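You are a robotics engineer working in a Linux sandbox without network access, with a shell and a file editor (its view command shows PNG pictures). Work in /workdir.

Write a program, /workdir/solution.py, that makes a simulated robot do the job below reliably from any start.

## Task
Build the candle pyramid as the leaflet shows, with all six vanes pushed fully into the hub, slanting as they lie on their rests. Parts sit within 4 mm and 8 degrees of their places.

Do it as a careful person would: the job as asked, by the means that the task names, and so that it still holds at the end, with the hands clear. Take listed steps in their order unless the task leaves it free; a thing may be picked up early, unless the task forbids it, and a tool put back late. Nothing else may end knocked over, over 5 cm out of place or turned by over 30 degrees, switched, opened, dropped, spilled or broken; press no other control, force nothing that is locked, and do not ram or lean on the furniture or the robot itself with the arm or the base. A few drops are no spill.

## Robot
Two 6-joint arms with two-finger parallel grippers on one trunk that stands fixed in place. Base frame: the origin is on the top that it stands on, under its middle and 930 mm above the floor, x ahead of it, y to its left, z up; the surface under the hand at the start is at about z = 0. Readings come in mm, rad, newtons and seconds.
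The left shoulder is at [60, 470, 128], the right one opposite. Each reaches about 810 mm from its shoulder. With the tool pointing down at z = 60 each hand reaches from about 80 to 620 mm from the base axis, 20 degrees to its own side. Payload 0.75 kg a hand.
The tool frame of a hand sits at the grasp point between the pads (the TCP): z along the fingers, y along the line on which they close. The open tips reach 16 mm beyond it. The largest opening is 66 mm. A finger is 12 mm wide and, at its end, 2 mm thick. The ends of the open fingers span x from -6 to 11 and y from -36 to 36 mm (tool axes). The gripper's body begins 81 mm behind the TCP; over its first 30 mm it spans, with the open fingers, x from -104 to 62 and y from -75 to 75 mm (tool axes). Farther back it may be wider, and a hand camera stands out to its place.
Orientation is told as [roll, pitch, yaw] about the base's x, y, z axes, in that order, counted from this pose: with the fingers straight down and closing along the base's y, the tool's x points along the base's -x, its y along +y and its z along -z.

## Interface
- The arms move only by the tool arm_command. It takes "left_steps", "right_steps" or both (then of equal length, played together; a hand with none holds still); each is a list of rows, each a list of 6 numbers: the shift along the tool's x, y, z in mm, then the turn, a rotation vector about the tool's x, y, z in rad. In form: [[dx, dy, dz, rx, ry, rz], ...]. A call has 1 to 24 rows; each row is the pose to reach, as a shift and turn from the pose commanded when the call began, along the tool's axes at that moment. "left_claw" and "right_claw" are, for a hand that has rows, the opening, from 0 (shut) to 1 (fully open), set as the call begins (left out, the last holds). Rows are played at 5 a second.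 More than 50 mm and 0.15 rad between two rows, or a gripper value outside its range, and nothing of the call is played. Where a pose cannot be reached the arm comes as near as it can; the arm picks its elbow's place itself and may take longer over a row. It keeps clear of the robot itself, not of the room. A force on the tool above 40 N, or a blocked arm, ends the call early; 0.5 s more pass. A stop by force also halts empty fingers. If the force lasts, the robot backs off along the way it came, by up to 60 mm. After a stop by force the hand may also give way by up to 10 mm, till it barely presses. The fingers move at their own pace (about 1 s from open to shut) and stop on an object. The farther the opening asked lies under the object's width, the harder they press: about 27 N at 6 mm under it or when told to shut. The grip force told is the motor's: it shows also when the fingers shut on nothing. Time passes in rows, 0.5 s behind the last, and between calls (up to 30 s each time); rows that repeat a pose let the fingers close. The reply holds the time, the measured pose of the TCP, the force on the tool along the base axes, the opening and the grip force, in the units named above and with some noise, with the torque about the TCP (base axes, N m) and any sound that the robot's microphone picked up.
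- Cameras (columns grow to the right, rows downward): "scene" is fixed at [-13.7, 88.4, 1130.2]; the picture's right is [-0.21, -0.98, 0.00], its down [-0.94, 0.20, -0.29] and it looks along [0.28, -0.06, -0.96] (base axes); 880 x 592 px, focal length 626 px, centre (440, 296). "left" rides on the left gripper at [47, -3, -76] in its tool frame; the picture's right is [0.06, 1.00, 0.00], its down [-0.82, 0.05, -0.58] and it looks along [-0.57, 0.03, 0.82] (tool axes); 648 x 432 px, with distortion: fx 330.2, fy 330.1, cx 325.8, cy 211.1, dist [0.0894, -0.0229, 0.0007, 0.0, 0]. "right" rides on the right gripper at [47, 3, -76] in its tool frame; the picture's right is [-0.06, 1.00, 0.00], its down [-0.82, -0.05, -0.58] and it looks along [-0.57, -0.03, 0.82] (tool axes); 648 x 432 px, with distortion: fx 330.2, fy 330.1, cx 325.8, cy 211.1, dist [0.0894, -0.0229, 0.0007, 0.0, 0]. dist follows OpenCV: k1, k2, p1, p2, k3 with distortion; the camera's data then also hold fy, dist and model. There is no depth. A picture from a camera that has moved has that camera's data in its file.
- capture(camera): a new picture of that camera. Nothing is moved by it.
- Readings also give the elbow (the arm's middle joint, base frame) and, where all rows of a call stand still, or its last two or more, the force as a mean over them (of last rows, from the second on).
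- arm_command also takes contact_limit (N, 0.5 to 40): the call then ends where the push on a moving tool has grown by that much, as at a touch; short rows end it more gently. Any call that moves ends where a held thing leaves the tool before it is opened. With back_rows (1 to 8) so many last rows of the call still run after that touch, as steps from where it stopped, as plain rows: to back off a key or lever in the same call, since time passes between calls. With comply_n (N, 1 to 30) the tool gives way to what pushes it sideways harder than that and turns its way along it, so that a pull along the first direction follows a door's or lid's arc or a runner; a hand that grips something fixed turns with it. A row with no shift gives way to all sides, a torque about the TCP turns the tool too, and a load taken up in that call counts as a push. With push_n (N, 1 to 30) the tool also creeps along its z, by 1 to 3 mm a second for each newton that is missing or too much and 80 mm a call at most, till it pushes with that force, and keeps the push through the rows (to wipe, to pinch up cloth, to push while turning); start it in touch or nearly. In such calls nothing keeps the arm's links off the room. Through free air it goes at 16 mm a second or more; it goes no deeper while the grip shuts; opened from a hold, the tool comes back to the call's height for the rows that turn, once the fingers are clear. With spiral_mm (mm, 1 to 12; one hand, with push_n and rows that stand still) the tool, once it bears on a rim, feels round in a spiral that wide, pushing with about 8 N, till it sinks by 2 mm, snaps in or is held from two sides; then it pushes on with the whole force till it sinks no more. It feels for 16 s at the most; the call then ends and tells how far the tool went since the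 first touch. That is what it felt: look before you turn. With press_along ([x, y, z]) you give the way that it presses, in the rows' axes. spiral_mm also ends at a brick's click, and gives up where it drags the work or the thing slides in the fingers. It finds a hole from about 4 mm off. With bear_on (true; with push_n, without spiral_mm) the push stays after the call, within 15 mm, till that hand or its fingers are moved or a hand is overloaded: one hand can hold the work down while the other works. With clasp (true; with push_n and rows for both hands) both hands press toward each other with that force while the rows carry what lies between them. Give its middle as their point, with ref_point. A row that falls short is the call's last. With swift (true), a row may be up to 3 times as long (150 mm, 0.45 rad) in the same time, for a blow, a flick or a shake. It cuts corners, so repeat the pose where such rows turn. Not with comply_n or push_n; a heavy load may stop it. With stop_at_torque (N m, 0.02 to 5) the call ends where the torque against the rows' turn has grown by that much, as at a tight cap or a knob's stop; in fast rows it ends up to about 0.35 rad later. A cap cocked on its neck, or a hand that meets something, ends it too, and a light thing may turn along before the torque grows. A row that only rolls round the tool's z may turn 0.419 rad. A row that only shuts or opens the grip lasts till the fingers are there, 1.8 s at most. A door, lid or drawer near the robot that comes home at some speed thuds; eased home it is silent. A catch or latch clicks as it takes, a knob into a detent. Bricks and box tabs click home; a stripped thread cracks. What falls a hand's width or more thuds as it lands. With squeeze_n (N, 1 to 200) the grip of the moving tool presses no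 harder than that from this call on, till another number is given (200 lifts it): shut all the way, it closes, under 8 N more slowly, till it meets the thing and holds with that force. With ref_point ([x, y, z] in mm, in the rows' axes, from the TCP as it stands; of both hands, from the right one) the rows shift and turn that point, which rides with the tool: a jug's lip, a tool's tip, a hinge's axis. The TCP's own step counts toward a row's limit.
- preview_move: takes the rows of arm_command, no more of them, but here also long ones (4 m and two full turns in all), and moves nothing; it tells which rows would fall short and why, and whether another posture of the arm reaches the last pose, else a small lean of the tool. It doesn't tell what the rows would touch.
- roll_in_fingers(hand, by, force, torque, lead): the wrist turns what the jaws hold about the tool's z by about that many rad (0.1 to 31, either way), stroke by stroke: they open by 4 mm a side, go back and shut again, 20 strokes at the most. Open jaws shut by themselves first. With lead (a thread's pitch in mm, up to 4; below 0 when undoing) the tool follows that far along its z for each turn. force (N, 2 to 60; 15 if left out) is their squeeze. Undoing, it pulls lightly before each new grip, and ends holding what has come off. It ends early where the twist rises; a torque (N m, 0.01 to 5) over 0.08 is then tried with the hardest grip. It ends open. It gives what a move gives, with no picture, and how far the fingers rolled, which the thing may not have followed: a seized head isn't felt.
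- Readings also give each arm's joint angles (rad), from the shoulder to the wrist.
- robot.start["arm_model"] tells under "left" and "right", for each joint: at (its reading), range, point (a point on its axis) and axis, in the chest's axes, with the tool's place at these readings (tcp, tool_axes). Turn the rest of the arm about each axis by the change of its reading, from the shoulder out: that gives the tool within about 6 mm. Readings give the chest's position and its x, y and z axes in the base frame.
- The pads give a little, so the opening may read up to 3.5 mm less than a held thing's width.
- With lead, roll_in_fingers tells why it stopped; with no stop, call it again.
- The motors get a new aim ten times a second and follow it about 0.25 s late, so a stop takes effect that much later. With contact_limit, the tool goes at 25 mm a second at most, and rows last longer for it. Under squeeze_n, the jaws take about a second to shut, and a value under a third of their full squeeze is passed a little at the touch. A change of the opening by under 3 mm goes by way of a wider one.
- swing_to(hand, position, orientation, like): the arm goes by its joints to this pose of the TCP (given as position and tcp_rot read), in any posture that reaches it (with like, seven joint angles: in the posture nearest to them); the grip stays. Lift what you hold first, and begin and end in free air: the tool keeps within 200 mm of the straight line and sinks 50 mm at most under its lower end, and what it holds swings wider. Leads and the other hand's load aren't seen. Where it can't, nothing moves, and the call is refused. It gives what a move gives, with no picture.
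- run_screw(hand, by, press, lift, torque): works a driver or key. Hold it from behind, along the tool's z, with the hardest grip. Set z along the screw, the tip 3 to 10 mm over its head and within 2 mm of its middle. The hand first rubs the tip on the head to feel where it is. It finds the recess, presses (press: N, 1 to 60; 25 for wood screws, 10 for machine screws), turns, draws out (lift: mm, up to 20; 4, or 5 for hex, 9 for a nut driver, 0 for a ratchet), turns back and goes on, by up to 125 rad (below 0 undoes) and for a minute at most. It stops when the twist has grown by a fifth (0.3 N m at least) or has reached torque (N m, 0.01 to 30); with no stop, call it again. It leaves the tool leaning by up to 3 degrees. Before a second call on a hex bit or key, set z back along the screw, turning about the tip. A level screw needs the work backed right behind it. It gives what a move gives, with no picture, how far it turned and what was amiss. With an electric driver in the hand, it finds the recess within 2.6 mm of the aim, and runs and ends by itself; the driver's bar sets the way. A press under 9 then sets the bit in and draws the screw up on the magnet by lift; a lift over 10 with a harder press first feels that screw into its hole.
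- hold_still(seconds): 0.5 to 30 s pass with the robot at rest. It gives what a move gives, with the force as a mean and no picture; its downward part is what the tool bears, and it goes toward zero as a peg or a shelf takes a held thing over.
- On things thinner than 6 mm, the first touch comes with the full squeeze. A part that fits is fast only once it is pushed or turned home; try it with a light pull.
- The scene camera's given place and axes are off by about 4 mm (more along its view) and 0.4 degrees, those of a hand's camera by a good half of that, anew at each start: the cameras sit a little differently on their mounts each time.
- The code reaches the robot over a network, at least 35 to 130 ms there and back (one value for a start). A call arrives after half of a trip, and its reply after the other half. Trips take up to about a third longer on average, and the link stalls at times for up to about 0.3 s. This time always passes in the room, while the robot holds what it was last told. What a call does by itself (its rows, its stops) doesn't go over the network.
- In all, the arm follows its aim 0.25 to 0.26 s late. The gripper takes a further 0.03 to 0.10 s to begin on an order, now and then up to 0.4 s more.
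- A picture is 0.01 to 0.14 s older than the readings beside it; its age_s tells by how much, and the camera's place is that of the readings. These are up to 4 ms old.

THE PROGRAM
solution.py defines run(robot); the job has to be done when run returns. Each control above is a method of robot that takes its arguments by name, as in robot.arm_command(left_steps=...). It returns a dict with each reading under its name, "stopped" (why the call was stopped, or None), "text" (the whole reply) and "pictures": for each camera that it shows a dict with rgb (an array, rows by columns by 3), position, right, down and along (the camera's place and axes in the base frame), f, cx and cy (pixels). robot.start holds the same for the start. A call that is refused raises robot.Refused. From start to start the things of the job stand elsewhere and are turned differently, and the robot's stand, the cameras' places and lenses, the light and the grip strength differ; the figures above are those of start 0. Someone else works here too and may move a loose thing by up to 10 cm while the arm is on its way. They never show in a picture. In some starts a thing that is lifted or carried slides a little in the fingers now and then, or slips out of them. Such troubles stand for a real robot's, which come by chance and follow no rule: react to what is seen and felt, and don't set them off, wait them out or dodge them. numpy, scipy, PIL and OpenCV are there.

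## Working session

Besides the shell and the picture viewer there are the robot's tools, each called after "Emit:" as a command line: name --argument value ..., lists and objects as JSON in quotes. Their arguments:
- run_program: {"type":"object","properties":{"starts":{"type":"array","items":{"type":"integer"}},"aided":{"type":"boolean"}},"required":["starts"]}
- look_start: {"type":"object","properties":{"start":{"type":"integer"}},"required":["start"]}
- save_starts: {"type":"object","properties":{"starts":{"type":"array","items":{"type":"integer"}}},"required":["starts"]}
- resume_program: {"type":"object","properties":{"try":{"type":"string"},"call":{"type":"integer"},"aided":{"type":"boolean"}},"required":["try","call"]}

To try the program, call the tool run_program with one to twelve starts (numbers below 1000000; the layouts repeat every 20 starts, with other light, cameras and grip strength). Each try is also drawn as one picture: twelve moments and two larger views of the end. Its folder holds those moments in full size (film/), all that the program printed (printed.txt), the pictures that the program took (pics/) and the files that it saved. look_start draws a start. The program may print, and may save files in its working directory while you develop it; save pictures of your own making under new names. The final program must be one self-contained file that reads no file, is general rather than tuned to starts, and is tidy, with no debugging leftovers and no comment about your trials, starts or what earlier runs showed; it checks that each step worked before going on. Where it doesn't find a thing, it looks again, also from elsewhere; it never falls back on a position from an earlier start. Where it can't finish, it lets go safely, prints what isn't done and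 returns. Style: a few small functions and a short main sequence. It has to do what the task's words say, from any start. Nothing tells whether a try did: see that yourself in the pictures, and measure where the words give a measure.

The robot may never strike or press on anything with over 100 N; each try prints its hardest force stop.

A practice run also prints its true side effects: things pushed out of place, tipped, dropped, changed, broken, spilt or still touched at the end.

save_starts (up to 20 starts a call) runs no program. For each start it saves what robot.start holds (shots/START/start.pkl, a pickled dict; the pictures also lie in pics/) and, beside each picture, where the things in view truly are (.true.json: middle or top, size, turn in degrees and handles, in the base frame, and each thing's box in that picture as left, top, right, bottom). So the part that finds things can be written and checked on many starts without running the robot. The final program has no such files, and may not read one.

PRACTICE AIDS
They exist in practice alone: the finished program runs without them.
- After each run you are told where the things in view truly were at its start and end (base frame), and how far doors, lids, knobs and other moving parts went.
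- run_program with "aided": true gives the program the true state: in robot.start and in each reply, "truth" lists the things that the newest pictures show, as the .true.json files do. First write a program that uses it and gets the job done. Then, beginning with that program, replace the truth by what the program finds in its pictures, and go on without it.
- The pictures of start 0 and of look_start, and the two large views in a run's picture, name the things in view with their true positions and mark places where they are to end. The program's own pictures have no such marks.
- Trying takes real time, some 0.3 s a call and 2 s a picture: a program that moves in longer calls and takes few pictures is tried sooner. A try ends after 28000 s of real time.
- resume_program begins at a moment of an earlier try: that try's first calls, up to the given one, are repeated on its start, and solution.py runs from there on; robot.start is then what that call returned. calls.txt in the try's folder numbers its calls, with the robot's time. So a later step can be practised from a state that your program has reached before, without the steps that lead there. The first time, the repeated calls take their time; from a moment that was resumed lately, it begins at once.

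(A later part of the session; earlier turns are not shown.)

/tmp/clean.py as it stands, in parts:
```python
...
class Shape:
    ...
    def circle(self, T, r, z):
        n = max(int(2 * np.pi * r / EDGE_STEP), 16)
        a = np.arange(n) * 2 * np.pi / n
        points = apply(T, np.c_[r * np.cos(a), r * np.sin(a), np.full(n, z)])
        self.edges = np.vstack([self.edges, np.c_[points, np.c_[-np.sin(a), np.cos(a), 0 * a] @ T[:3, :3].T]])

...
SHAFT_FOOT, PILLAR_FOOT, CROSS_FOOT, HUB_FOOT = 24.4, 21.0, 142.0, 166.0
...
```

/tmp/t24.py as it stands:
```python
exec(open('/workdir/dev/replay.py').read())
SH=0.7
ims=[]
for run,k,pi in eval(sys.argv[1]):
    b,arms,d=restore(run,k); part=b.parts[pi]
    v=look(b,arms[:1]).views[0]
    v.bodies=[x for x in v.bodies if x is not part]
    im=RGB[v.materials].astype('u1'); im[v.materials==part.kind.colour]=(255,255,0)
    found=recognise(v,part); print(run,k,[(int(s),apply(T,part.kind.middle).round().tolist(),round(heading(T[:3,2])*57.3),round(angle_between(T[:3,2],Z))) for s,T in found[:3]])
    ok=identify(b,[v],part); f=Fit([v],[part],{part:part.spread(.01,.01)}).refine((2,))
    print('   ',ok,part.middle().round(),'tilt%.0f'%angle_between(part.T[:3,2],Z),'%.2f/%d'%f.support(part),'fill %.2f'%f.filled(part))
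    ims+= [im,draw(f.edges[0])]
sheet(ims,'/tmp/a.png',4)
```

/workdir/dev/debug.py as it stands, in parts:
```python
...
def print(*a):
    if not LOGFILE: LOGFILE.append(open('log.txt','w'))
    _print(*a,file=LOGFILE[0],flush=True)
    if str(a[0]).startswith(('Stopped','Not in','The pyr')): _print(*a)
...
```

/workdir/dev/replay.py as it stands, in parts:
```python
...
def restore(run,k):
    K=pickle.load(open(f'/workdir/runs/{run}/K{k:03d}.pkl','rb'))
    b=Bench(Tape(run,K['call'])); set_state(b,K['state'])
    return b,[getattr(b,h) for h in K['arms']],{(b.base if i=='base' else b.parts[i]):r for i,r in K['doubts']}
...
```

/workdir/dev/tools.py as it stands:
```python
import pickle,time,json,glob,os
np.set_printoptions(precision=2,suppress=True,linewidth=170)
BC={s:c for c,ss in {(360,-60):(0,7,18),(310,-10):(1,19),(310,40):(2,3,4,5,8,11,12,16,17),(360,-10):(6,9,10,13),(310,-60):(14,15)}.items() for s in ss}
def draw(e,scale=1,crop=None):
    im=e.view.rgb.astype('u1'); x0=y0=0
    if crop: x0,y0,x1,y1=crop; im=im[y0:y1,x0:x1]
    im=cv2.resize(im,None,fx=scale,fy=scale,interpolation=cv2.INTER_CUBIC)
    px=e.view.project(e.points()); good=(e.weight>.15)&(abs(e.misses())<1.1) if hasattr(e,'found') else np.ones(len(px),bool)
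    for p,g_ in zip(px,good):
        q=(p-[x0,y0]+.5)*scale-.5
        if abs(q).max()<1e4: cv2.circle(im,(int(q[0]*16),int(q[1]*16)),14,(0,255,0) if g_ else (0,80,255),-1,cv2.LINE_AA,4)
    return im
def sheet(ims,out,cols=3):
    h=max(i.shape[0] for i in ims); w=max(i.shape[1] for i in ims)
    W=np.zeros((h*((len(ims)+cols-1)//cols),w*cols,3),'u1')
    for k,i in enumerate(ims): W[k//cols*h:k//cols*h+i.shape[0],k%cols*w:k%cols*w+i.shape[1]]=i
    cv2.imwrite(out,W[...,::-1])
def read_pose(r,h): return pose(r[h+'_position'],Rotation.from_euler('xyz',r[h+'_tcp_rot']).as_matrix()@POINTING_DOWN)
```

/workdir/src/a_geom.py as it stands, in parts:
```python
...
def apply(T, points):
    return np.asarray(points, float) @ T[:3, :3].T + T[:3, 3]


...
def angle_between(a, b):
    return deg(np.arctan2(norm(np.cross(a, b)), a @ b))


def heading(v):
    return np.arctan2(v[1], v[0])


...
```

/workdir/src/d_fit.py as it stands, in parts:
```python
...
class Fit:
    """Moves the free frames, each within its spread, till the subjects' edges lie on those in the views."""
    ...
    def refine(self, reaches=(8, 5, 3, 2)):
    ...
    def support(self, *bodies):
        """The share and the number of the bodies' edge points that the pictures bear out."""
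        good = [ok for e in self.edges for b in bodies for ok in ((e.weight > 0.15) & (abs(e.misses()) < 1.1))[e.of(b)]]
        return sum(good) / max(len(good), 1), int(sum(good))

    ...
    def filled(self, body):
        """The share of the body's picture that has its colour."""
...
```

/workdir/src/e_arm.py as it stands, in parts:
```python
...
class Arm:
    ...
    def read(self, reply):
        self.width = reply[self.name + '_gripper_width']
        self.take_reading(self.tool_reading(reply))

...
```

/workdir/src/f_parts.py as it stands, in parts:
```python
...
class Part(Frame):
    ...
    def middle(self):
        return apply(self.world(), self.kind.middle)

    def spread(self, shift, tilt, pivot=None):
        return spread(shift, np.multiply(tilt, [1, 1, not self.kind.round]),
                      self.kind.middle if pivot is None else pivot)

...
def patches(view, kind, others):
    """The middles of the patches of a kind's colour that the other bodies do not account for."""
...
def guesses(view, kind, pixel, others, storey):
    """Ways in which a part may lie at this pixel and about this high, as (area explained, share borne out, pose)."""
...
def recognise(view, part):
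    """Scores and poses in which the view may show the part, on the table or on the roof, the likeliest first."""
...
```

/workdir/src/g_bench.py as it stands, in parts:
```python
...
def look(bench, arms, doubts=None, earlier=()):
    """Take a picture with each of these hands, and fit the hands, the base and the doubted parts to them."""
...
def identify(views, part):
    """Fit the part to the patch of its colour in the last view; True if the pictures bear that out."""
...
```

View /tmp/v.png

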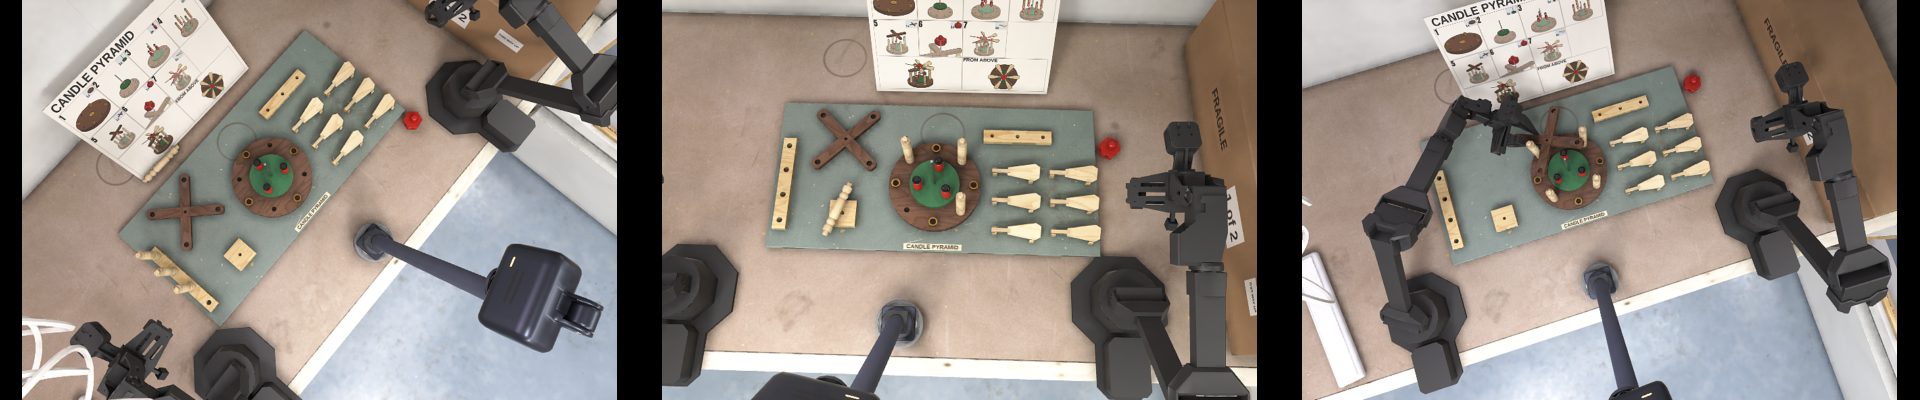

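```bash
cd /workdir; cat src/h_plan.py
```

```text
# ---------------------------------------------------------------- planning moves

AWKWARD = 5.0       # a grasp that costs more than this is worth a change of grip


def travel(a, b):
    return np.max(abs(a - b) * [2, 2, 2, 1, 1, 1], -1)


def cheapest(costs, extra, tries=400):
    """The index with the least cost plus extra(index), and that sum; `extra` is slow and never negative."""
    best, least = None, np.inf
    for k in np.argsort(costs)[:tries]:
        if not costs[k] < least - 0.05:
            break
        total = costs[k] + extra(k)
        if total < least:
            best, least = k, total
    return best, least


def gap_at(bench, arm, q, limit=25.0):
    """How near the arm and its load come to anything at these joints."""
    arm.show(q)
    obstacles = bench.obstacles(arm)
    gap = clearance(arm.bodies[:4] + [b for b in [arm.held] if b], obstacles, limit)
    arm.show()
    return gap


def crowding(bench, arm, poses, width):
    """A cost for how near the hand comes to things at these tool poses; infinite if it cannot be there."""
    fingers, body, ground = 6.0, 25.0, [bench.mat, bench.room]
    obstacles = [b for b in bench.things() if b not in (*ground, arm.held)]
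    for q in arm.joints_for(np.array(poses)):
        if not within_limits(q):
            body = 0
            break
        arm.show(q, width)
        fingers = clearance(arm.fingers, obstacles, min(fingers, 1.5 * clearance(arm.fingers, ground, 4)))
        body = clearance(arm.bodies[2:4], obstacles + ground, body)
        if fingers < 1 or body < 6:
            body = 0
            break
    arm.show()
    return np.inf if body < 6 else 3 * (1 - fingers / 6) ** 2 + 2 * (1 - body / 25) ** 2


def backed(T, distance):
    return T @ pose(-distance * Z)


def exits(arm, q):
    """Joint positions above and behind the tool's pose at q, and with the arm drawn in."""
    T = arm.tool(q)
    poses = [shifted(backed(T, back), up * Z) for back in (0, 50, 110) for up in (0, 45, 100, 170, 250)]
    found = arm.joints_for(np.array(poses[1:]))
    drawn = [[q[0], *rad(pair), *wrist] for pair in ((-35, 118), (-10, 103), (12, 78))
             for wrist in (q[3:], [0, rad(180 - sum(pair) - 10), q[5]])]
    return [*found[within_limits(found)], *drawn]


def route(bench, arm, goal):
    """Joint positions that lead to the goal joints high and clear of everything, or None."""
    nodes = np.array([arm.q, goal, *exits(arm, arm.q), *exits(arm, goal)])
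    ends = np.array([arm.tool(q)[:3, 3] for q in nodes[:2]])
    gaps = np.array([gap_at(bench, arm, q) * 0.6 - 0.5 for q in nodes[:2]])

    def free(q):
        away = arm.tool(q)[:3, 3] - ends
        aside = np.linalg.norm(away[:, :2], axis=1)
        need = min(15, *(gaps + 0.08 * np.linalg.norm(away, axis=1)))
        high = ends[0, 2] + away[0, 2] > min(130, *(ends[:, 2] - 25 + 0.5 * aside))
        return high and gap_at(bench, arm, q, need + 1) > need

    @functools.cache
    def passable(i, j):
        path = subdivide(nodes[i], nodes[j], 22.0)[::-1]
        return all(free(path[k]) for k in np.argsort(np.arange(len(path)) * 0.618034 % 1))

    costs = np.linalg.norm((nodes[:, None] - nodes) * [2, 2, 2, 1, 1, 0.5], axis=2) + 0.1
    while True:
        before = dijkstra(costs, indices=1, return_predecessors=True)[1]
        legs, i = [], 0
        while before[i] >= 0:
            legs.append((i, before[i]))
            i = before[i]
        blocked = next((leg for leg in legs if not passable(*leg)), None)
        if blocked is None:
            return [q for i, j in legs for q in subdivide(nodes[i], nodes[j], 42.0)] or None
        costs[blocked] = costs[blocked[::-1]] = np.inf


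def go(bench, arm, T, make_way=True):
    """Take the tool to a pose by a clear way."""
    goal, other = arm.reach(T), bench.other(arm)
    path = route(bench, arm, goal) if clearance(ghost(arm, T), other.bodies, 30) > 20 or not make_way else None
    if path is None and make_way and not other.held:
        park(bench, other)
        path = route(bench, arm, goal)
    if path is None:
        raise Failed(f'no clear way for the {arm.name} arm')
    arm.follow(path, 48.0)


def park(bench, arm):
    go(bench, arm, arm.tool(PARKED), False)


def viewpoint(bench, arm, points, distance, dip, azimuth=None, across=None, avoid=(), shun=()):
    """A tool pose from which the hand's camera sees the points past `avoid`, and that keeps out of `shun`."""
    target = np.mean(points, 0)
    options = np.array(list(itertools.product(range(-180, 180, 15), range(10, 90, 10), (1, 1.25, 1.55, 1.9))), float)
    options[:, 2] *= distance
    poses = []
    for turned, down, far in options:
        R = tool_axes(turned, 55 - down)
        poses.append(pose(target - R @ apply(arm.camera.T, far * Z), R))
    q = arm.joints_for(np.array(poses))
    costs = ((options[:, 1] - dip) / 25) ** 2 + 2.5 * (options[:, 2] / distance - 1)
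    costs += arm.strain(q) + 0.2 * travel(q, arm.q)
    if azimuth is not None:
        costs += 2 - 2 * np.cos(rad(options[:, 0]) - azimuth)
    if across is not None:
        costs += 1.5 * np.cos(rad(options[:, 0]) - across) ** 2

    def hindrance(k):
        arm.show(q[k])
        obstacles = [b for b in bench.things() if b is not bench.other(arm).held] + list(avoid)
        eye, gap = apply(arm.hand.T, arm.camera.T[:3, 3]), clearance(arm.bodies[:4], obstacles + list(shun), 45)
        arm.show()
        hidden = cast(obstacles, eye, unit(points - eye))[0] < np.linalg.norm(points - eye, axis=1) - 12
        return np.inf if gap < 22 else (1 - gap / 45) + 6 * hidden.mean()

    best, _ = cheapest(costs, hindrance)
    if best is None:
        raise Failed(f'no place from which the {arm.name} hand can look')
    return poses[best]


def watch(bench, arm, poses, points, width):
    """Bring the other hand to where it sees the points and is clear of the arm at these tool poses."""
    watcher, ghosts = bench.other(arm), [b for T in poses for b in ghost(arm, T, width)]
    rotor = [Frame(pose(), rotor_shape(), bench.base)] if bench.hub.fitted else []
    go(bench, watcher, viewpoint(bench, watcher, points, 190, 35, across=heading(poses[0][:3, 2]),
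                                 avoid=arm.bodies + ghosts, shun=rotor))


def ghost(arm, T, width=None):
    """Copies of the arm's bodies as they would stand at a tool pose."""
    arm.show(arm.joints_for(T), width)
    bodies = [Frame(b.world(), b.shape) for b in arm.bodies]
    arm.show()
    return bodies


class Place:
    """Where a part is to go: its seats on a holder (any will do) and the way in, in the part's axes.

    `depth` is the length of the hole, and `costs` tell the handy seats from the awkward ones.
    """

    def __init__(self, holder, seats, depth, way=-Z, costs=0.0):
        self.holder, self.seats, self.depth, self.way, self.known = holder, np.array(seats), depth, way, {}
        self.costs = np.broadcast_to(costs, len(seats))

    def only(self, k):
        return Place(self.holder, self.seats[k:k + 1], self.depth, self.way)

    @property
    def poses(self):
        return self.holder.world() @ self.seats

    def shortfall(self, k, part):
        """How far the part is short of a seat, how far off the seat's axis, and by how many degrees it is turned."""
        off = offset(self.poses[k], part.world())
        short = -off[:3] @ self.way
        return short, norm(off[:3] + short * self.way), deg(norm(off[3:]))

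    def entered(self, part):
        """The seat in whose hole the part sits, or None."""
        short, aside, turned = np.array([self.shortfall(k, part) for k in range(len(self.seats))]).T
        k = np.argmin(aside + 0.2 * turned)
        return k if -4 < short[k] < self.depth - 1 and aside[k] < 10 and turned[k] < 25 else None

    def short_of(self, k, distance):
        """The part's pose this far short of a seat."""
        return self.holder.world() @ self.seats[k] @ pose(-self.way * distance)


def turned_about(T, count):
    return [T @ turn(2 * np.pi * k / count * Z) for k in range(count)]


def choose_place(bench, arm, part, grip, place, start, known):
    """The cheapest of a place's poses for a part held with this grip (the tool's pose on the part)."""
    def crowded(k):
        T = place.short_of(k, place.depth / 4) @ grip
        key = (T.round(1) + 0.0).tobytes()
        if key not in known:
            known[key] = crowding(bench, arm, [T, high[k], backed(T, 45)], part.kind.width(grip) + 12)
        return known[key]

    high = pose(30 * Z) @ place.short_of(slice(None), place.depth + 20) @ grip
    q = arm.joints_for(place.poses @ grip)
    strain = np.maximum(arm.strain(q), arm.strain(arm.joints_for(high)))
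    return cheapest(strain + place.costs + 0.4 * travel(q, start), crowded, 40)


def seat_for(bench, arm, place):
    """The best of a place's seats for the part as the arm holds it now, or None."""
    return choose_place(bench, arm, arm.held, inv(arm.held.T), place, arm.q, {})[0] if len(place.seats) else None


def reach_for(bench, arm, part, grip):
    """The cost of taking a part with this grip, and the best opening for that."""
    T, width = part.world() @ grip, part.kind.width(grip)
    poses = [T, backed(T, 25), backed(T, 55), shifted(T, 35 * Z)]
    openings = np.minimum([width + 14, width + 8], FULL_OPENING)
    return min(((crowding(bench, arm, poses, opening), opening) for opening in openings), key=lambda choice: choice[0])


def choose_grasp(bench, arm, part, place):
    """The cheapest grasp with which the arm can both take the part and put it in its place."""
    grasps, known = part.kind.grasps, place.known.setdefault(arm, {})
    tools = part.world() @ grasps
    q = arm.joints_for(tools)
    lever = np.sum(np.cross(part.middle() - tools[:, :3, :3] @ PAD - tools[:, :3, 3], Z) * tools[:, :3, 1], 1)
    costs = arm.strain(q) + part.kind.grasp_costs + (lever / 60) ** 4 + np.where(tools[:, 2, 2] > -0.35, np.inf, 0)
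    at_place, can = np.zeros(len(grasps)), costs < np.inf
    at_place[can] = (arm.strain(arm.joints_for(place.poses @ grasps[can, None])) + place.costs).min(1)

    def rest(k):
        part.found = False
        cost = choose_place(bench, arm, part, grasps[k], place, q[k], known)[1] - at_place[k]
        part.found = True
        return cost if cost == np.inf else cost + reach_for(bench, arm, part, grasps[k])[0]

    best, cost = cheapest(costs + at_place, rest, 900)
    return cost, arm, None if best is None else grasps[best]


def best_grasp(bench, part, place, arms):
    """The cost, the arm and the grip; a lying pillar is flipped if its other end goes in more easily."""
    def choose():
        return min((choose_grasp(bench, arm, part, place) for arm in arms), key=lambda choice: choice[0])

    best = choose()
    if part.kind is PILLAR and abs(part.T[2, 2]) < 0.5:
        part.flip()
        other = choose()
        if other[0] < best[0]:
            return other
        part.flip()
    return best


def free_spots(bench, part):
    """Points on the mat or the table with room for the part, the nearest first."""
    room = Frame(pose(), Shape().lathe('unknown', [(part.kind.radius + 5, 3), (part.kind.radius + 5, 60)]))
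    others = [b for b in bench.things() if b is not part] + [Frame(pose(), rotor_shape(), bench.base)]
    spots = []
    for x, y in itertools.product(range(-190, 200, 20), range(-520, 540, 20)):
        room.T = pose([x, y, ground_level(x, y)])
        on_one_level = room.T[2, 3] == 0 or min(x - MAT_X[0], MAT_X[1] - x, y - MAT_Y[0], MAT_Y[1] - y) > 35
        if on_one_level and clearance([room], others, 1) > 0:
            spots.append(room.T[:3, 3])
    chosen = []
    for spot in sorted(spots, key=lambda p: norm(p - part.middle())):
        if all(norm(spot - other) > 130 for other in chosen):
            chosen.append(spot)
    return chosen


def resting_poses(bench, part):
    """Poses in which the part can be laid down, with their costs: an empty rest is better than the table."""
    others = [p for p in bench.parts if p is not part and p.found]
    rests = free_seats(None, {VANE: VANE_RESTS, CROSS: [CROSS_REST]}.get(part.kind, []), others)
    height = -((part.shape.skin - part.kind.middle) @ part.lying[2]).min()
    flat = [T @ pose(R=part.lying) @ pose(-part.kind.middle)
            for spot in free_spots(bench, part) for T in turned_about(pose(spot + height * Z), 12)]
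    return rests + flat, [0] * len(rests) + [5] * len(flat)


def staging(bench, part, place, arms, limit):
    """Where the part may be laid down, turned so that taking it to its place then costs less than the limit."""
    here, seats, costs = part.T, [], []
    for part.T, extra in itertools.islice(zip(*resting_poses(bench, part)), 100):
        cost = best_grasp(bench, part, place, arms)[0] if np.sum(np.less(costs, 3 * AWKWARD)) < 16 else np.inf
        if cost < limit:
            seats.append(part.T)
            costs.append(2 * cost + extra)
    part.T = here
    return Place(bench.mat, seats, 0, -part.lying[2], costs) if seats else None
```

```bash
cd /workdir; cat src/f_parts.py; grep -n -A22 'state before cross 9 call 495' runs/030_start199/log.txt | cut -c1-260
```

```text
# ---------------------------------------------------------------- the parts: how they may lie and be gripped

PAD = np.array([2.7, 0, 9])       # the middle of the fingers' hold, in the tool's axes
LEANS = (15, 25, 35, 45, 50, 55, 60, 65, 75, 90, 105, 120, 132)


class Kind:
    """A sort of part. `middle` and `radius` bound its colours; tilts and twists (degrees) are the ways it may lie."""

    def __init__(self, name, shape, colour, middle, radius, tilts, twists, grasps):
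        self.name, self.shape, self.colour = name, shape, MATERIAL[colour]
        self.middle, self.radius = np.array(middle, float), radius
        self.round, self.two_sided = name in ('singer', 'pillar'), name in ('pillar', 'vane')
        yaws = range(0, 360, 10 if self.two_sided else 20)
        self.lies = [rot(rad(yaw) * Z) @ rot(rad(tilt) * Y) @ rot(rad(twist) * Z)
                     for tilt in tilts for twist in twists for yaw in (yaws if tilt else [0])]
        self.grasps, self.widths, self.grasp_costs = (np.array(column) for column in zip(*grasps))

    def width(self, grip):
        """How wide the part is between the fingers with the tool at this pose on it."""
        return self.widths[np.linalg.norm((self.grasps - grip) * [20, 20, 20, 1], axis=(1, 2)).argmin()]


def grasp(point, azimuth, lean, roll, depth):
    """The tool's pose on a part when `point` lies between the pads, `depth` behind the fingertips."""
    return pose(point, tool_axes(azimuth, lean, roll)) @ pose([-PAD[0], 0, depth - 16])


def axis_grasps(width, holds, leans=LEANS, azimuths=range(0, 360, 15)):
    """Grasps across a part's axis with their widths and costs; a hold is a height, a depth and a cost."""
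    return [(grasp([0, 0, height], azimuth, lean, roll, depth), width, cost + ((lean - 30) / 30) ** 2 + roll / 120)
            for height, depth, cost in holds for lean in leans for roll in (0, 180) for azimuth in azimuths]


def singer_grasps():
    """Grasps on the body; one that lies hemmed in is taken by the hat, by the peg or from end to end."""
    ends = [(turn(rad(roll) * Z) @ pose(30 * Z, rot(side * np.pi / 2 * X)) @ grasp(0 * Z, 0, 0, 0, 2.5), 60, 9)
            for roll in range(0, 360, 10) for side in (1, -1)]
    steep = (45, 60, 75, 90, 105, 120, 135)
    return (axis_grasps(20, [(25, 6, 0)]) + axis_grasps(20, [(16, 3, 3), (28, 3, 3)], steep)
            + axis_grasps(12, [(58, 3, 6)], steep) + axis_grasps(8, [(3, 3, 8)], steep) + ends)


def vane_grasps():
    """Grasps on the stem, and across the blade for a vane whose stem is out of reach."""
    stem = [(out, twist, 2.5 if twist else 5, 8, abs(twist) / 6 + abs(out - 24) / 4)
            for out in (24, 16, 7) for twist in (0, -15, 15, -30, 30)]
    blade = [(out, twist, 1.5, width, 10) for out, width in ((52, 25), (82, 36)) for twist in (15, 30, 45)]
    return [(turn(rad(twist) * X) @ grasp([out, 0, 0], 180, lean, roll, depth), width,
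             cost + ((lean - 20) / 15) ** 2 + roll / 90)
            for out, twist, depth, width, cost in stem + blade for lean in range(-40, 55, 5) for roll in (0, 180)]


TURNTABLE = Kind('turntable', turntable_shape(), 'green', [0, 0, 20], 57, (0, 13, 26, 112), [0],
                 axis_grasps(6, [(115, 6, 0), (140, 6, 0.5), (62, 6, 2)]))
SINGER = Kind('singer', singer_shape(), 'red', [0, 0, 24], 36, (0, 70, 90), [0], singer_grasps())
PILLAR = Kind('pillar', pillar_shape(), 'pine', [0, 0, 66], 66, (0, 75, 90), [0],
              axis_grasps(20, [(78, 9, 0), (116, 9, 0.7), (68, 4, 0.8), (114, 3, 1.5)]))
CROSS = Kind('cross', cross_shape(), 'walnut', [0, 0, 6], 100, (0, 12, 40, 65), range(0, 90, 15),
             [(grasp(-out * level(rad(azimuth)) + 8 * Z, azimuth, lean, 0, 4), 26, ((lean - 35) / 30) ** 2 + out / 100)
              for azimuth in range(0, 360, 90) for lean in range(-45, 60, 5) for out in (32, 45, 70)])
HUB = Kind('hub', hub_shape(), 'red', [0, 0, 14], 29, (0, 24, 90, 135, 160), (0, 20, 40),
           axis_grasps(15.4, [(31, 4.5, 0)], (0, 15, 25, 35, 45, 60, 75))
           + axis_grasps(44, [(11, 7, 4), (11, -3, 5)], range(0, 180, 15), range(30, 360, 60)))
VANE = Kind('vane', vane_shape(), 'pine', [64, 0, 0], 64, (0, 30, 150), (90, -90), vane_grasps())


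class Part(Frame):
    def __init__(self, kind, T=None):
        super().__init__(pose() if T is None else T, kind.shape)
        self.kind, self.found, self.sure, self.fitted = kind, T is not None, T is not None, False
        self.setbacks, self.lying = 0, self.T[:3, :3]
        self.last_place, self.blanks = None, []         # where it last truly was, and where it was sought in vain

    def middle(self):
        return apply(self.world(), self.kind.middle)

    def spread(self, shift, tilt, pivot=None):
        return spread(shift, np.multiply(tilt, [1, 1, not self.kind.round]),
                      self.kind.middle if pivot is None else pivot)

    def flip(self):
        """Take the other of the two poses in which a two-sided part looks the same."""
        self.T = self.T @ pose(self.kind.middle, rot(np.pi * X)) @ pose(-self.kind.middle)

    def ride(self, parent):
        T = self.world()
        self.parent, self.T = parent, T if parent is None else inv(parent.world()) @ T

    def unsink(self, eye, most):
        """Raise the part along the line of sight, by so much at the most, till it is no longer below the ground."""
        skin, toward_eye = apply(self.T, self.shape.skin), eye - self.middle()
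        sunk = np.max(ground_level(skin[:, 0], skin[:, 1]) - skin[:, 2], initial=0)
        self.T = shifted(self.T, toward_eye * min(sunk, most) / toward_eye[2])

    def lose(self):
        self.ride(None)
        self.found = self.sure = self.fitted = False


def patches(view, kind, others):
    """The middles of the patches of a kind's colour that the other bodies do not account for."""
    mask = cv2.morphologyEx((view.materials[::2, ::2] == kind.colour).astype('u1'), cv2.MORPH_OPEN, np.ones((2, 2)))
    cells = np.argwhere(mask)
    if not len(cells):
        return []
    depth, material = view.expect(cells[:, ::-1] * 2, others)[:2]
    mask[tuple(cells[np.isin(material, [kind.colour, MATERIAL['robot'], MATERIAL['unknown']])].T)] = 0
    area = np.zeros(mask.shape)
    area[tuple(cells.T)] = (2 * depth / view.f[0]) ** 2
    mask = cv2.morphologyEx(mask, cv2.MORPH_OPEN, np.ones((2, 2)))
    count, labels, _, middles = cv2.connectedComponentsWithStats(mask)
    areas = np.bincount(labels.ravel(), area.ravel(), count)
    return [2 * middles[k] for k in np.argsort(-areas) if k and areas[k] > 2.5 * kind.radius][:6]


def guesses(view, kind, pixel, others, storey):
    """Ways in which a part may lie at this pixel and about this high, as (area explained, share borne out, pose)."""
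    spot = view.on_level(pixel, storey)[0]
    ground = max(storey + 30 - cast(others, spot + 30 * Z, -Z[None])[0][0], 0)
    if not storey - 35 < ground < view.eye()[2] - 60:
        return []
    depth = norm(spot - view.eye())
    cell = kind.radius / 16 * view.f[0] / depth
    grid = pixel + cell * np.moveaxis(np.mgrid[-26:27, -26:27], 0, -1)[..., ::-1]
    behind, expected = (a.reshape(53, 53) for a in view.expect(grid, others)[:2])
    spots = np.clip(np.rint(grid), 0, view.size - 1).astype(int)
    seen = view.materials[spots[..., 1], spots[..., 0]]
    open_ = view.inside(grid, 0) & (behind > depth - kind.radius)
    colours = [kind.colour] + ([MATERIAL['black'], MATERIAL['pine']] if kind is SINGER else [])
    evidence = np.dstack([open_ * np.where(seen == c, expected != c, -0.7 if c == kind.colour else -0.1)
                          for c in colours]).astype('f4')
    rays, trial, found = view.rays(grid[8:-8, 8:-8]), Frame(pose(), kind.shape), []
    for R in kind.lies:
        height = ground - ((kind.shape.skin - kind.middle) @ R[2]).min()
        trial.T = pose(view.on_level(pixel, height)[0] - R @ kind.middle, R)
        material = cast([trial], view.eye(), rays)[1].reshape(37, 37)
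        template = np.dstack([material == c for c in colours]).astype('f4')
        score = cv2.matchTemplate(evidence, template, cv2.TM_CCORR)
        row, column = np.unravel_index(score.argmax(), score.shape)
        middle = view.on_level(grid[18 + row, 18 + column], height)[0]
        share = min(score.max() / max(template[..., 0].sum(), 1), 1)
        found.append((score.max() * (1 + 0.03 * R[2, 2]), share, pose(middle - R @ kind.middle, R)))
    return found


def recognise(view, part):
    """Scores and poses in which the view may show the part, on the table or on the roof, the likeliest first."""
    others, found = [b for b in view.bodies if b is not part], []
    for pixel, storey in itertools.product(patches(view, part.kind, others), (30, HUB_FOOT)):
        for area, share, T in guesses(view, part.kind, pixel, others, storey):
            spot = apply(T, part.kind.middle)[:2]
            away = 0 if part.last_place is None else norm(spot - part.last_place[:2])
            if share > 0.4 and all(norm(spot - blank[:2]) > 70 for blank in part.blanks):
                found.append((area / (1 + (away / 300) ** 2), T))
    return sorted(found, key=lambda guess: -guess[0])
258:== state before cross 9 call 495 t944
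259- look140 c499 t949 r 1.4mm 0.20d marks 0.75/680 base 0.79 cpu0.2
260- look141 c501 t951 r 0.6mm 0.08d marks 0.75/676 base 0.79 cpu0.2
261- look142 c505 t961 l 0.5mm 0.11d marks 0.74/461 base 0.75 cpu0.2
262- look143 c508 t970 r 1.0mm 0.09d marks 0.72/554 base 0.69 cpu0.2
263- identify cross True [78.3 24.5 41.2] tilt18.4 yaw65.5 cpu2.0
264- judged cross False short -100.8 aside 81.8 turned 26.6
265- grasp cross left [78.3 24.5 41.2] tilt18.4 yaw65.5 az-123 lean52 dn cost 2.3 cpu1.7
266- look144 c510 t979 l 1.2mm 0.09d marks 0.76/802 base 0.79 | cross 0.86/738 d1.3,1.4 [77.1 25.  41.4] tilt18.1 yaw64.5 cpu0.6
267-  gripped 25.3
268-no route left [-31.82  41.32  69.79 -56.68  77.81 100.57] [-67.44   8.26  85.29  13.22  56.15 -26.82] [np.float64(-3.7233462869761684), np.float64(0.17800653515324472)]
269-no route left [-31.82  41.32  69.79 -56.68  77.81 100.57] [-67.44   8.26  85.29  13.22  56.15 -26.82] [np.float64(-3.7233462869761684), 20]
270-Setback: no clear way for the left arm
271-Stopped: the cross step could not be finished
272-staging aside
273-no route left [-31.82  41.32  69.79 -56.68  77.81 100.57] [-17.24  34.15  78.25 -34.41  85.97 126.65] [np.float64(-3.7233462869761684), 20]
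274-no route left [-31.82  41.32  69.79 -56.68  77.81 100.57] [-17.24  34.15  78.25 -34.41  85.97 126.65] [np.float64(-3.7233462869761684), 20]
275-While clearing the hands: no clear way for the left arm
276-Not in place: 1 x hub, 1 x cross, 6 x vane
```

```bash
cd /workdir; ls dev; W=200 dev/ev.sh 030_start199 | tail -12; grep -A8 'state before pillar 5 call 226' runs/030_start194/log.txt | cut -c1-200;  grep -A8 'state before cross 9 call 331' runs/030_start199/log.txt | cut -c1-200; cat dev/state.py
```

```text
a_ctl.py
bad.sh
base0.py
brief.sh
debug.py
dry.sh
dump.py
dv.py
e_ctl.py
e_fric.py
ed.py
ev.sh
fake.py
fk.py
kin0.py
land.py
lay.py
mk.sh
mont.py
moved.py
p1.py
params.py
plan.py
plot.py
pmodel.py
prof.py
push.py
replay.py
state.py
strokes.py
t1.py
t10.py
t11.py
t12.py
t13.py
t14.py
t15.py
t16.py
t17.py
t18.py
t19.py
t2.py
t20.py
t21.py
t22.py
t23.py
t24.py
t25.py
t3.py
t4.py
t5.py
t6.py
t7.py
t8.py
t9.py
tools.py
x1.py
x2.py
x3.py
x_drop.py
x_early.py
x_move.py
x_sing.py
pil7 c259 t443: laz75/lean35/dn g18.8 > 7.6 0.0 T0.2
pil8 c287 t490: laz30/lean25/dn g18.8 > 6.8 -0.0 T0.2 T0.3 T0.2 T0.1 T0.2
cro9 c318 t535: laz45/lean20/dn g25.1 <swing DROP cross [ 63.  50. 219.]> <the cross left the fingers>
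cro9 c331 t565: idF idF <the cross is not where it was seen>
cro9 c346 t600: <the cross was not found>
cro9 c376 t669: idF idF <the cross is not where it was seen>
cro9 c385 t688: <the cross was not found>
cro9 c415 t766: idF idF <the cross is not where it was seen>
cro9 c426 t790: <the cross was not found>
cro9 c456 t858: idF idF <the cross is not where it was seen>
cro9 c465 t878: <the cross was not found>
cro9 c495 t944: laz-123/lean52/dn g25.3 <no clear way for the left arm> <Stopped: the cross step could not be finished> <staging aside> <While clearing the hands: no clear way for the lef> <Not in pla
== state before pillar 5 call 226 t413
 look53 c230 t420 l 1.6mm 0.08d marks 0.64/472 base 0.82 cpu0.2
 look54 c232 t423 l 0.6mm 0.20d marks 0.89/366 base 0.87 cpu0.2
 look55 c236 t431 r 1.1mm 0.05d marks 0.00/0 base 0.00 cpu0.1
 identify pillar False [ 310.8 -586.9    6.8] tilt75.0 yaw180.0 cpu0.2
 look56 c238 t433 r 1.8mm 0.23d marks 0.00/0 base 0.00 cpu0.1
 identify pillar False [ 310.8 -586.9    6.8] tilt75.0 yaw180.0 cpu0.3
Setback: the pillar is not where it was seen
== state before pillar 6 call 238 t433
== state before cross 9 call 331 t565
 look77 c335 t572 r 1.8mm 0.13d marks 0.70/549 base 0.60 cpu0.2
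 look78 c337 t578 r 0.4mm 0.18d marks 0.77/564 base 0.85 cpu0.2
 look79 c341 t589 l 0.8mm 0.12d marks 0.74/455 base 0.74 cpu0.2
 look80 c344 t597 r 0.8mm 0.13d marks 0.75/551 base 0.67 cpu0.2
 identify cross False [83.8 14.1 30.7] tilt12.0 yaw70.6 cpu2.1
 look81 c346 t600 r 1.1mm 0.15d marks 0.74/530 base 0.66 cpu0.2
 identify cross False [83.8 14.1 30.7] tilt12.0 yaw70.6 cpu2.3
Setback: the cross is not where it was seen
def get_state(bench):
    idx=lambda p: None if p is None else 'base' if p is bench.base else ('hand' if p in [a.hand for a in bench.arms] else bench.parts.index(p))
    return dict(base=bench.base.T,stand=bench.stand.T,scene=bench.scene_error,parts=[dict({k:v for k,v in p.__dict__.items() if k not in ('shape','kind','parent')},parent=idx(p.parent)) for p in bench.parts],
      arms=[dict({k:getattr(a,k) for k in 'error covariance nominal_camera aim adrift way q width'.split()},cam=a.camera.T,held=idx(a.held)) for a in bench.arms])
def set_state(bench,st):
    bench.base.T=st.get('base',pose()); bench.stand.T=st['stand']; bench.scene_error=st['scene']
    for p,x in zip(bench.parts,st['parts']):
        p.__dict__.update(x); p.parent=bench.parts[x['parent']] if isinstance(x['parent'],int) else bench.base if x['parent']=='base' else None
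    for a,d in zip(bench.arms,st['arms']):
        d=dict(d); a.camera.T=d.pop('cam'); h=d.pop('held'); a.adrift=d['aim'] is None; a.__dict__.update(d); a.show()
        if h is not None: a.held=bench.parts[h]; a.held.parent=a.hand
```

```bash
cd /workdir; ls -t dev/t*.py | head -4; cat dev/t25.py; cat dev/t24.py; cat dev/dv.py | head -40; ls runs/030_start194/pics | grep scene | grep png | head -8; grep -n 'state before pillar 5\|^Setback' runs/030_start194/log.txt | head -20
```

```text
dev/tools.py
dev/t9.py
dev/t8.py
dev/t7.py
"redo the logged looks that match a pattern; print old and new support"
exec(open('/workdir/dev/replay.py').read())
import re
for f in sorted(glob.glob('runs/%s_*/log.txt'%sys.argv[1])):
    run=f.split('/')[1]
    for l in open(f):
        m=re.match(r' look(\d+) .*?\| (%s) (\S+) d\S+ (\[.*?\])'%sys.argv[2],l)
        if m and re.search(sys.argv[3],l):
            b,arms,d=restore(run,int(m[1])); fit=look(b,arms,d); p=list(d)[0]
            print(run[-3:],m[1],m[3],'-> %.2f/%d'%fit.support(p),m[4],p.world()[:3,3].round(1))
exec(open('/workdir/dev/replay.py').read())
ims=[]
for run,k,pi in eval(sys.argv[1]):
    b,arms,d=restore(run,k); part=b.parts[pi]
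    v=look(b,arms[:1]).views[0]
    v.bodies=[x for x in v.bodies if x is not part]
    im=RGB[v.materials].astype('u1'); im[v.materials==part.kind.colour]=(255,255,0)
    found=recognise(v,part); print(run,k,[(int(s),apply(T,part.kind.middle).round().tolist(),round(heading(T[:3,2])*57.3),round(angle_between(T[:3,2],Z))) for s,T in found[:3]])
    ok=identify([v],part); f=Fit([v],[part],{part:part.spread(.01,.01)}).refine((2,))
    print('   ',ok,part.middle().round(),'tilt%.0f'%angle_between(part.T[:3,2],Z),'%.2f/%d'%f.support(part),'fill %.2f'%f.filled(part))
    ims+= [im,draw(f.edges[0])]
sheet(ims,'/tmp/a.png',4)
import sys,pickle,time,json,glob
for f in sorted(glob.glob('/workdir/src/[a-y]_*.py')): exec(compile(open(f).read(),f,'exec'))
exec(open('/workdir/dev/tools.py').read())
000_scene.png
001_scene.png
007_scene.png
008_scene.png
083_scene.png
140_scene.png
204_scene.png
266_scene.png
103:== state before pillar 5 call 212 t370
109:Setback: the pillar left the fingers
110:== state before pillar 5 call 226 t413
117:Setback: the pillar is not where it was seen
168:== state before pillar 5 call 338 t585
181:Setback: the pillar was not found
182:== state before pillar 5 call 369 t643
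189:Setback: the pillar is not where it was seen
190:== state before pillar 5 call 381 t662
203:Setback: the pillar was not found
204:== state before pillar 5 call 411 t715
211:Setback: the pillar is not where it was seen
212:== state before pillar 5 call 423 t733
225:Setback: the pillar was not found
226:== state before pillar 5 call 453 t785
233:Setback: the pillar is not where it was seen
234:== state before pillar 5 call 465 t804
247:Setback: the pillar is not where it was seen
248:== state before pillar 5 call 491 t852
261:Setback: the pillar was not found
```

```bash
cd /workdir; cat dev/replay.py; cat dev/tools.py | head -50; sed -n 168,204p runs/030_start194/log.txt | cut -c1-150; grep -n -B1 -A14 'def racks_shape' src/c_model.py; grep -n -A8 'def ground_level' src/c_model.py
```

```text
"Replay the saved looks of a run offline."
exec(open('/workdir/dev/dv.py').read())
exec(open('/workdir/dev/state.py').read())
def picfiles(run):
    "call number -> picture file (without ending)"
    calls=[int(l.split()[0]) for l in open(f'/workdir/runs/{run}/calls.txt') if 'capture' in l]
    fs=sorted((f[:-4] for f in glob.glob(f'/workdir/runs/{run}/pics/*.png') if not os.path.basename(f).startswith('000')),key=lambda f:int(os.path.basename(f).split('_')[0]))
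    return dict(zip(calls[::-1],fs[::-1]))
def picture(run,call):
    f=picfiles(run)[call]; p=json.load(open(f+'.json')); p['rgb']=cv2.imread(f+'.png')[...,::-1]; return p
class Tape:
    def __init__(s,run,call): s.start=pickle.load(open('/workdir/shots/0/start.pkl','rb')); s.call=call; s.run=run
    def capture(s,camera):
        s.call+=1; assert picfiles(s.run)[s.call].endswith(camera); return dict(pictures={camera:picture(s.run,s.call)})
def restore(run,k):
    K=pickle.load(open(f'/workdir/runs/{run}/K{k:03d}.pkl','rb'))
    b=Bench(Tape(run,K['call'])); set_state(b,K['state'])
    return b,[getattr(b,h) for h in K['arms']],{(b.base if i=='base' else b.parts[i]):r for i,r in K['doubts']}
def zoom(rgb,x,y,w,h,s,gamma=.75):
    im=(255*(np.asarray(rgb)[y:y+h,x:x+w]/255.)**gamma).astype('u1'); return cv2.resize(im,None,fx=s,fy=s,interpolation=cv2.INTER_CUBIC)
import pickle,time,json,glob,os
np.set_printoptions(precision=2,suppress=True,linewidth=170)
BC={s:c for c,ss in {(360,-60):(0,7,18),(310,-10):(1,19),(310,40):(2,3,4,5,8,11,12,16,17),(360,-10):(6,9,10,13),(310,-60):(14,15)}.items() for s in ss}
def draw(e,scale=1,crop=None):
    im=e.view.rgb.astype('u1'); x0=y0=0
    if crop: x0,y0,x1,y1=crop; im=im[y0:y1,x0:x1]
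    im=cv2.resize(im,None,fx=scale,fy=scale,interpolation=cv2.INTER_CUBIC)
    px=e.view.project(e.points()); good=(e.weight>.15)&(abs(e.misses())<1.1) if hasattr(e,'found') else np.ones(len(px),bool)
    for p,g_ in zip(px,good):
        q=(p-[x0,y0]+.5)*scale-.5
        if abs(q).max()<1e4: cv2.circle(im,(int(q[0]*16),int(q[1]*16)),14,(0,255,0) if g_ else (0,80,255),-1,cv2.LINE_AA,4)
    return im
def sheet(ims,out,cols=3):
    h=max(i.shape[0] for i in ims); w=max(i.shape[1] for i in ims)
    W=np.zeros((h*((len(ims)+cols-1)//cols),w*cols,3),'u1')
    for k,i in enumerate(ims): W[k//cols*h:k//cols*h+i.shape[0],k%cols*w:k%cols*w+i.shape[1]]=i
    cv2.imwrite(out,W[...,::-1])
def read_pose(r,h): return pose(r[h+'_position'],Rotation.from_euler('xyz',r[h+'_tcp_rot']).as_matrix()@POINTING_DOWN)
== state before pillar 5 call 338 t585
 look81 c343 t599 l 1.0mm 0.19d marks 0.66/450 base 0.84 cpu0.2
 look82 c345 t603 l 0.5mm 0.14d marks 0.90/379 base 0.84 cpu0.2
 look83 c349 t610 l 0.4mm 0.10d marks 0.67/455 base 0.86 cpu0.2
 look84 c351 t613 l 0.4mm 0.09d marks 0.84/368 base 1.00 cpu0.2
 look85 c353 t615 l 0.8mm 0.07d marks 0.83/576 base 0.95 cpu0.2
 look86 c355 t620 l 1.5mm 0.09d marks 0.87/511 base 0.86 cpu0.2
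 look87 c357 t623 l 0.1mm 0.17d marks 0.77/349 base 0.88 cpu0.2
 look88 c360 t628 r 0.6mm 0.14d marks 0.74/459 base 0.89 cpu0.3
 look89 c362 t631 r 0.7mm 0.08d marks 0.82/372 base 0.93 cpu0.2
 look90 c364 t633 r 0.6mm 0.12d marks 0.95/646 base 0.98 cpu0.2
 look91 c366 t637 r 1.8mm 0.18d marks 0.86/507 base 0.93 cpu0.2
 look92 c368 t640 r 1.1mm 0.10d marks 0.76/390 base 0.90 cpu0.2
Setback: the pillar was not found
== state before pillar 5 call 369 t643
 look93 c373 t648 l 0.8mm 0.13d marks 0.62/424 base 0.84 cpu0.2
 look94 c375 t652 l 0.5mm 0.15d marks 0.90/378 base 0.86 cpu0.2
 look95 c379 t660 r 1.2mm 0.13d marks 0.00/0 base 0.00 cpu0.1
 identify pillar False [ 313.2 -595.1    6.8] tilt75.0 yaw170.0 cpu0.3
 look96 c381 t662 r 0.9mm 0.10d marks 0.00/0 base 0.00 cpu0.1
 identify pillar False [ 313.2 -595.1    6.8] tilt75.0 yaw170.0 cpu0.2
Setback: the pillar is not where it was seen
== state before pillar 5 call 381 t662
 look97 c385 t669 l 0.9mm 0.17d marks 0.66/452 base 0.83 cpu0.3
 look98 c387 t673 l 0.5mm 0.08d marks 0.90/378 base 0.85 cpu0.2
 look99 c391 t681 l 0.7mm 0.09d marks 0.68/464 base 0.87 cpu0.3
 look100 c393 t684 l 0.6mm 0.05d marks 0.82/359 base 0.99 cpu0.2
 look101 c395 t686 l 0.4mm 0.13d marks 0.85/580 base 0.96 cpu0.2
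 look102 c397 t690 l 0.6mm 0.22d marks 0.88/518 base 0.89 cpu0.2
 look103 c399 t693 l 0.4mm 0.15d marks 0.74/338 base 0.83 cpu0.2
 look104 c402 t699 r 0.7mm 0.02d marks 0.76/510 base 0.91 cpu0.3
 look105 c404 t702 r 0.5mm 0.11d marks 0.80/361 base 0.94 cpu0.2
 look106 c406 t704 r 0.6mm 0.11d marks 0.95/636 base 0.95 cpu0.2
 look107 c408 t708 r 1.8mm 0.19d marks 0.87/508 base 0.92 cpu0.2
 look108 c410 t712 r 0.4mm 0.11d marks 0.78/398 base 0.94 cpu0.2
Setback: the pillar was not found
== state before pillar 5 call 411 t715
42-
43:def racks_shape():
44-    s = Shape().box('pine', (-110, 110), (330, 360), (MAT_TOP, 26))
45-    s.box('pine', (-100, -40), (175, 235), (MAT_TOP, 28)).hole(-70, 205, 28, 3.2, 'knot')
46-    s.box('pine', (115, 145), (-270, -110), (MAT_TOP, 24))
47-    for y in (-130, -190, -250):
48-        s.hole(130, y, 24, 4.4, 'knot')
49-    for rest in VANE_RESTS:
50-        T = shifted(rest, -rest[2, 3] * Z)
51-        s.box('pine', (2.5, 12), (-8, 8), (MAT_TOP, 26), T)
52-        for ys in ((-8, -5), (5, 8)):
53-            s.box('pine', (2.5, 12), ys, (26, 28), T)
54-        s.box('pine', (85.5, 95), (-23, -19.2), (MAT_TOP, 23.3), T)
55-        s.box('pine', (85.5, 95), (3.5, 11.9), (MAT_TOP, 33), T)
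56-    return s
57-
20:def ground_level(x, y):
21-    """The height of the mat where a point is well over it, and else that of the table."""
22-    return MAT_TOP * ((MAT_X[0] + 4 < x) & (x < MAT_X[1] - 4) & (MAT_Y[0] + 4 < y) & (y < MAT_Y[1] - 4))
23-
24-
25-def room_shape():
26-    """The table, and the space that the leaflet, the wall and the carton take up."""
27-    s = Shape().box('table', (-360, 480), (-900, 900), (-40, 0), edges=False)
28-    s.block('unknown', [(x, y, z) for x, z in ((250, 0), (375, 290), (430, 290), (430, 0)) for y in (-275, 225)])
```

```bash
cd /workdir; export OMP_NUM_THREADS=1; cat > dev/t26.py <<'E'
exec(open('/workdir/dev/replay.py').read())
ims=[]
for run,k,pi in eval(sys.argv[1]):
    b,arms,d=restore(run,k); part=b.parts[pi]; part.blanks=[]
    v=look(b,arms[:1]).views[0]
    v.bodies=[x for x in v.bodies if x is not part]
    im=v.rgb.astype('u1').copy(); im[v.materials==part.kind.colour]=(255,255,0)
    ps=patches(v,part.kind,v.bodies)
    for p in ps:
        cv2.circle(im,tuple(int(c) for c in p),5,(255,0,0),-1)
        g=[x for s in (30,HUB_FOOT) for x in guesses(v,part.kind,p,v.bodies,s)]
        if g:
            a,s,T=max(g,key=lambda x:x[0]); print('   patch',p.round(),'area %.0f share %.2f'%(a,s),apply(T,part.kind.middle).round(),round(angle_between(T[:3,2],Z)))
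    found=recognise(v,part); print(run,k,len(ps),[(int(s),apply(T,part.kind.middle).round().tolist(),round(heading(T[:3,2])*57.3),round(angle_between(T[:3,2],Z))) for s,T in found[:2]])
    ok=identify([v],part); f=Fit([v],[part],{part:part.spread(.01,.01)}).refine((2,))
    print('   ',ok,part.middle().round(),'tilt%.0f'%angle_between(part.T[:3,2],Z),'%.2f/%d'%f.support(part),'fill %.2f'%f.filled(part))
    ims+= [im,draw(f.edges[0])]
sheet(ims,'/tmp/a.png',4)
im=cv2.imread('/tmp/a.png'); cv2.imwrite('/tmp/a.png',cv2.resize(im,None,fx=.65,fy=.65,interpolation=cv2.INTER_AREA))
E
python3 dev/t26.py "[('030_start194',k,5) for k in (81,83,84,85,86,87)]"
```

```text
   patch [413. 247.] area 28 share 0.20 [-49. 202.  22.] 90
   patch [330. 216.] area 22 share 0.15 [-74. 215.  36.] 75
030_start194 81 2 []
    False [ 247. -587.   24.] tilt75 0.00/0 fill 0.00
   patch [336. 168.] area 45 share 0.30 [-58. 213.  36.] 75
   patch [273.  83.] area 25 share 0.13 [-75. 219.  36.] 75
030_start194 83 2 []
    False [ 247. -587.   24.] tilt75 0.00/0 fill 0.00
   patch [337. 119.] area 41 share 0.26 [-49. 210.  22.] 90
030_start194 84 1 []
    False [ 247. -587.   24.] tilt75 0.00/0 fill 0.00
   patch [601.  38.] area 51 share 0.16 [-131.  233.   36.] 75
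   patch [509. 159.] area 36 share 0.15 [-69. 217.  36.] 75
030_start194 85 2 []
    False [ 247. -587.   24.] tilt75 0.00/0 fill 0.00
   patch [377. 222.] area 27 share 0.18 [-47. 207.  36.] 75
   patch [271. 232.] area 24 share 0.17 [-79. 216.  36.] 75
030_start194 86 2 []
    False [ 247. -587.   24.] tilt75 0.00/0 fill 0.00
   patch [243. 240.] area 33 share 0.20 [-53. 206.  36.] 75
030_start194 87 1 []
    False [ 247. -587.   24.] tilt75 0.00/0 fill 0.00
```

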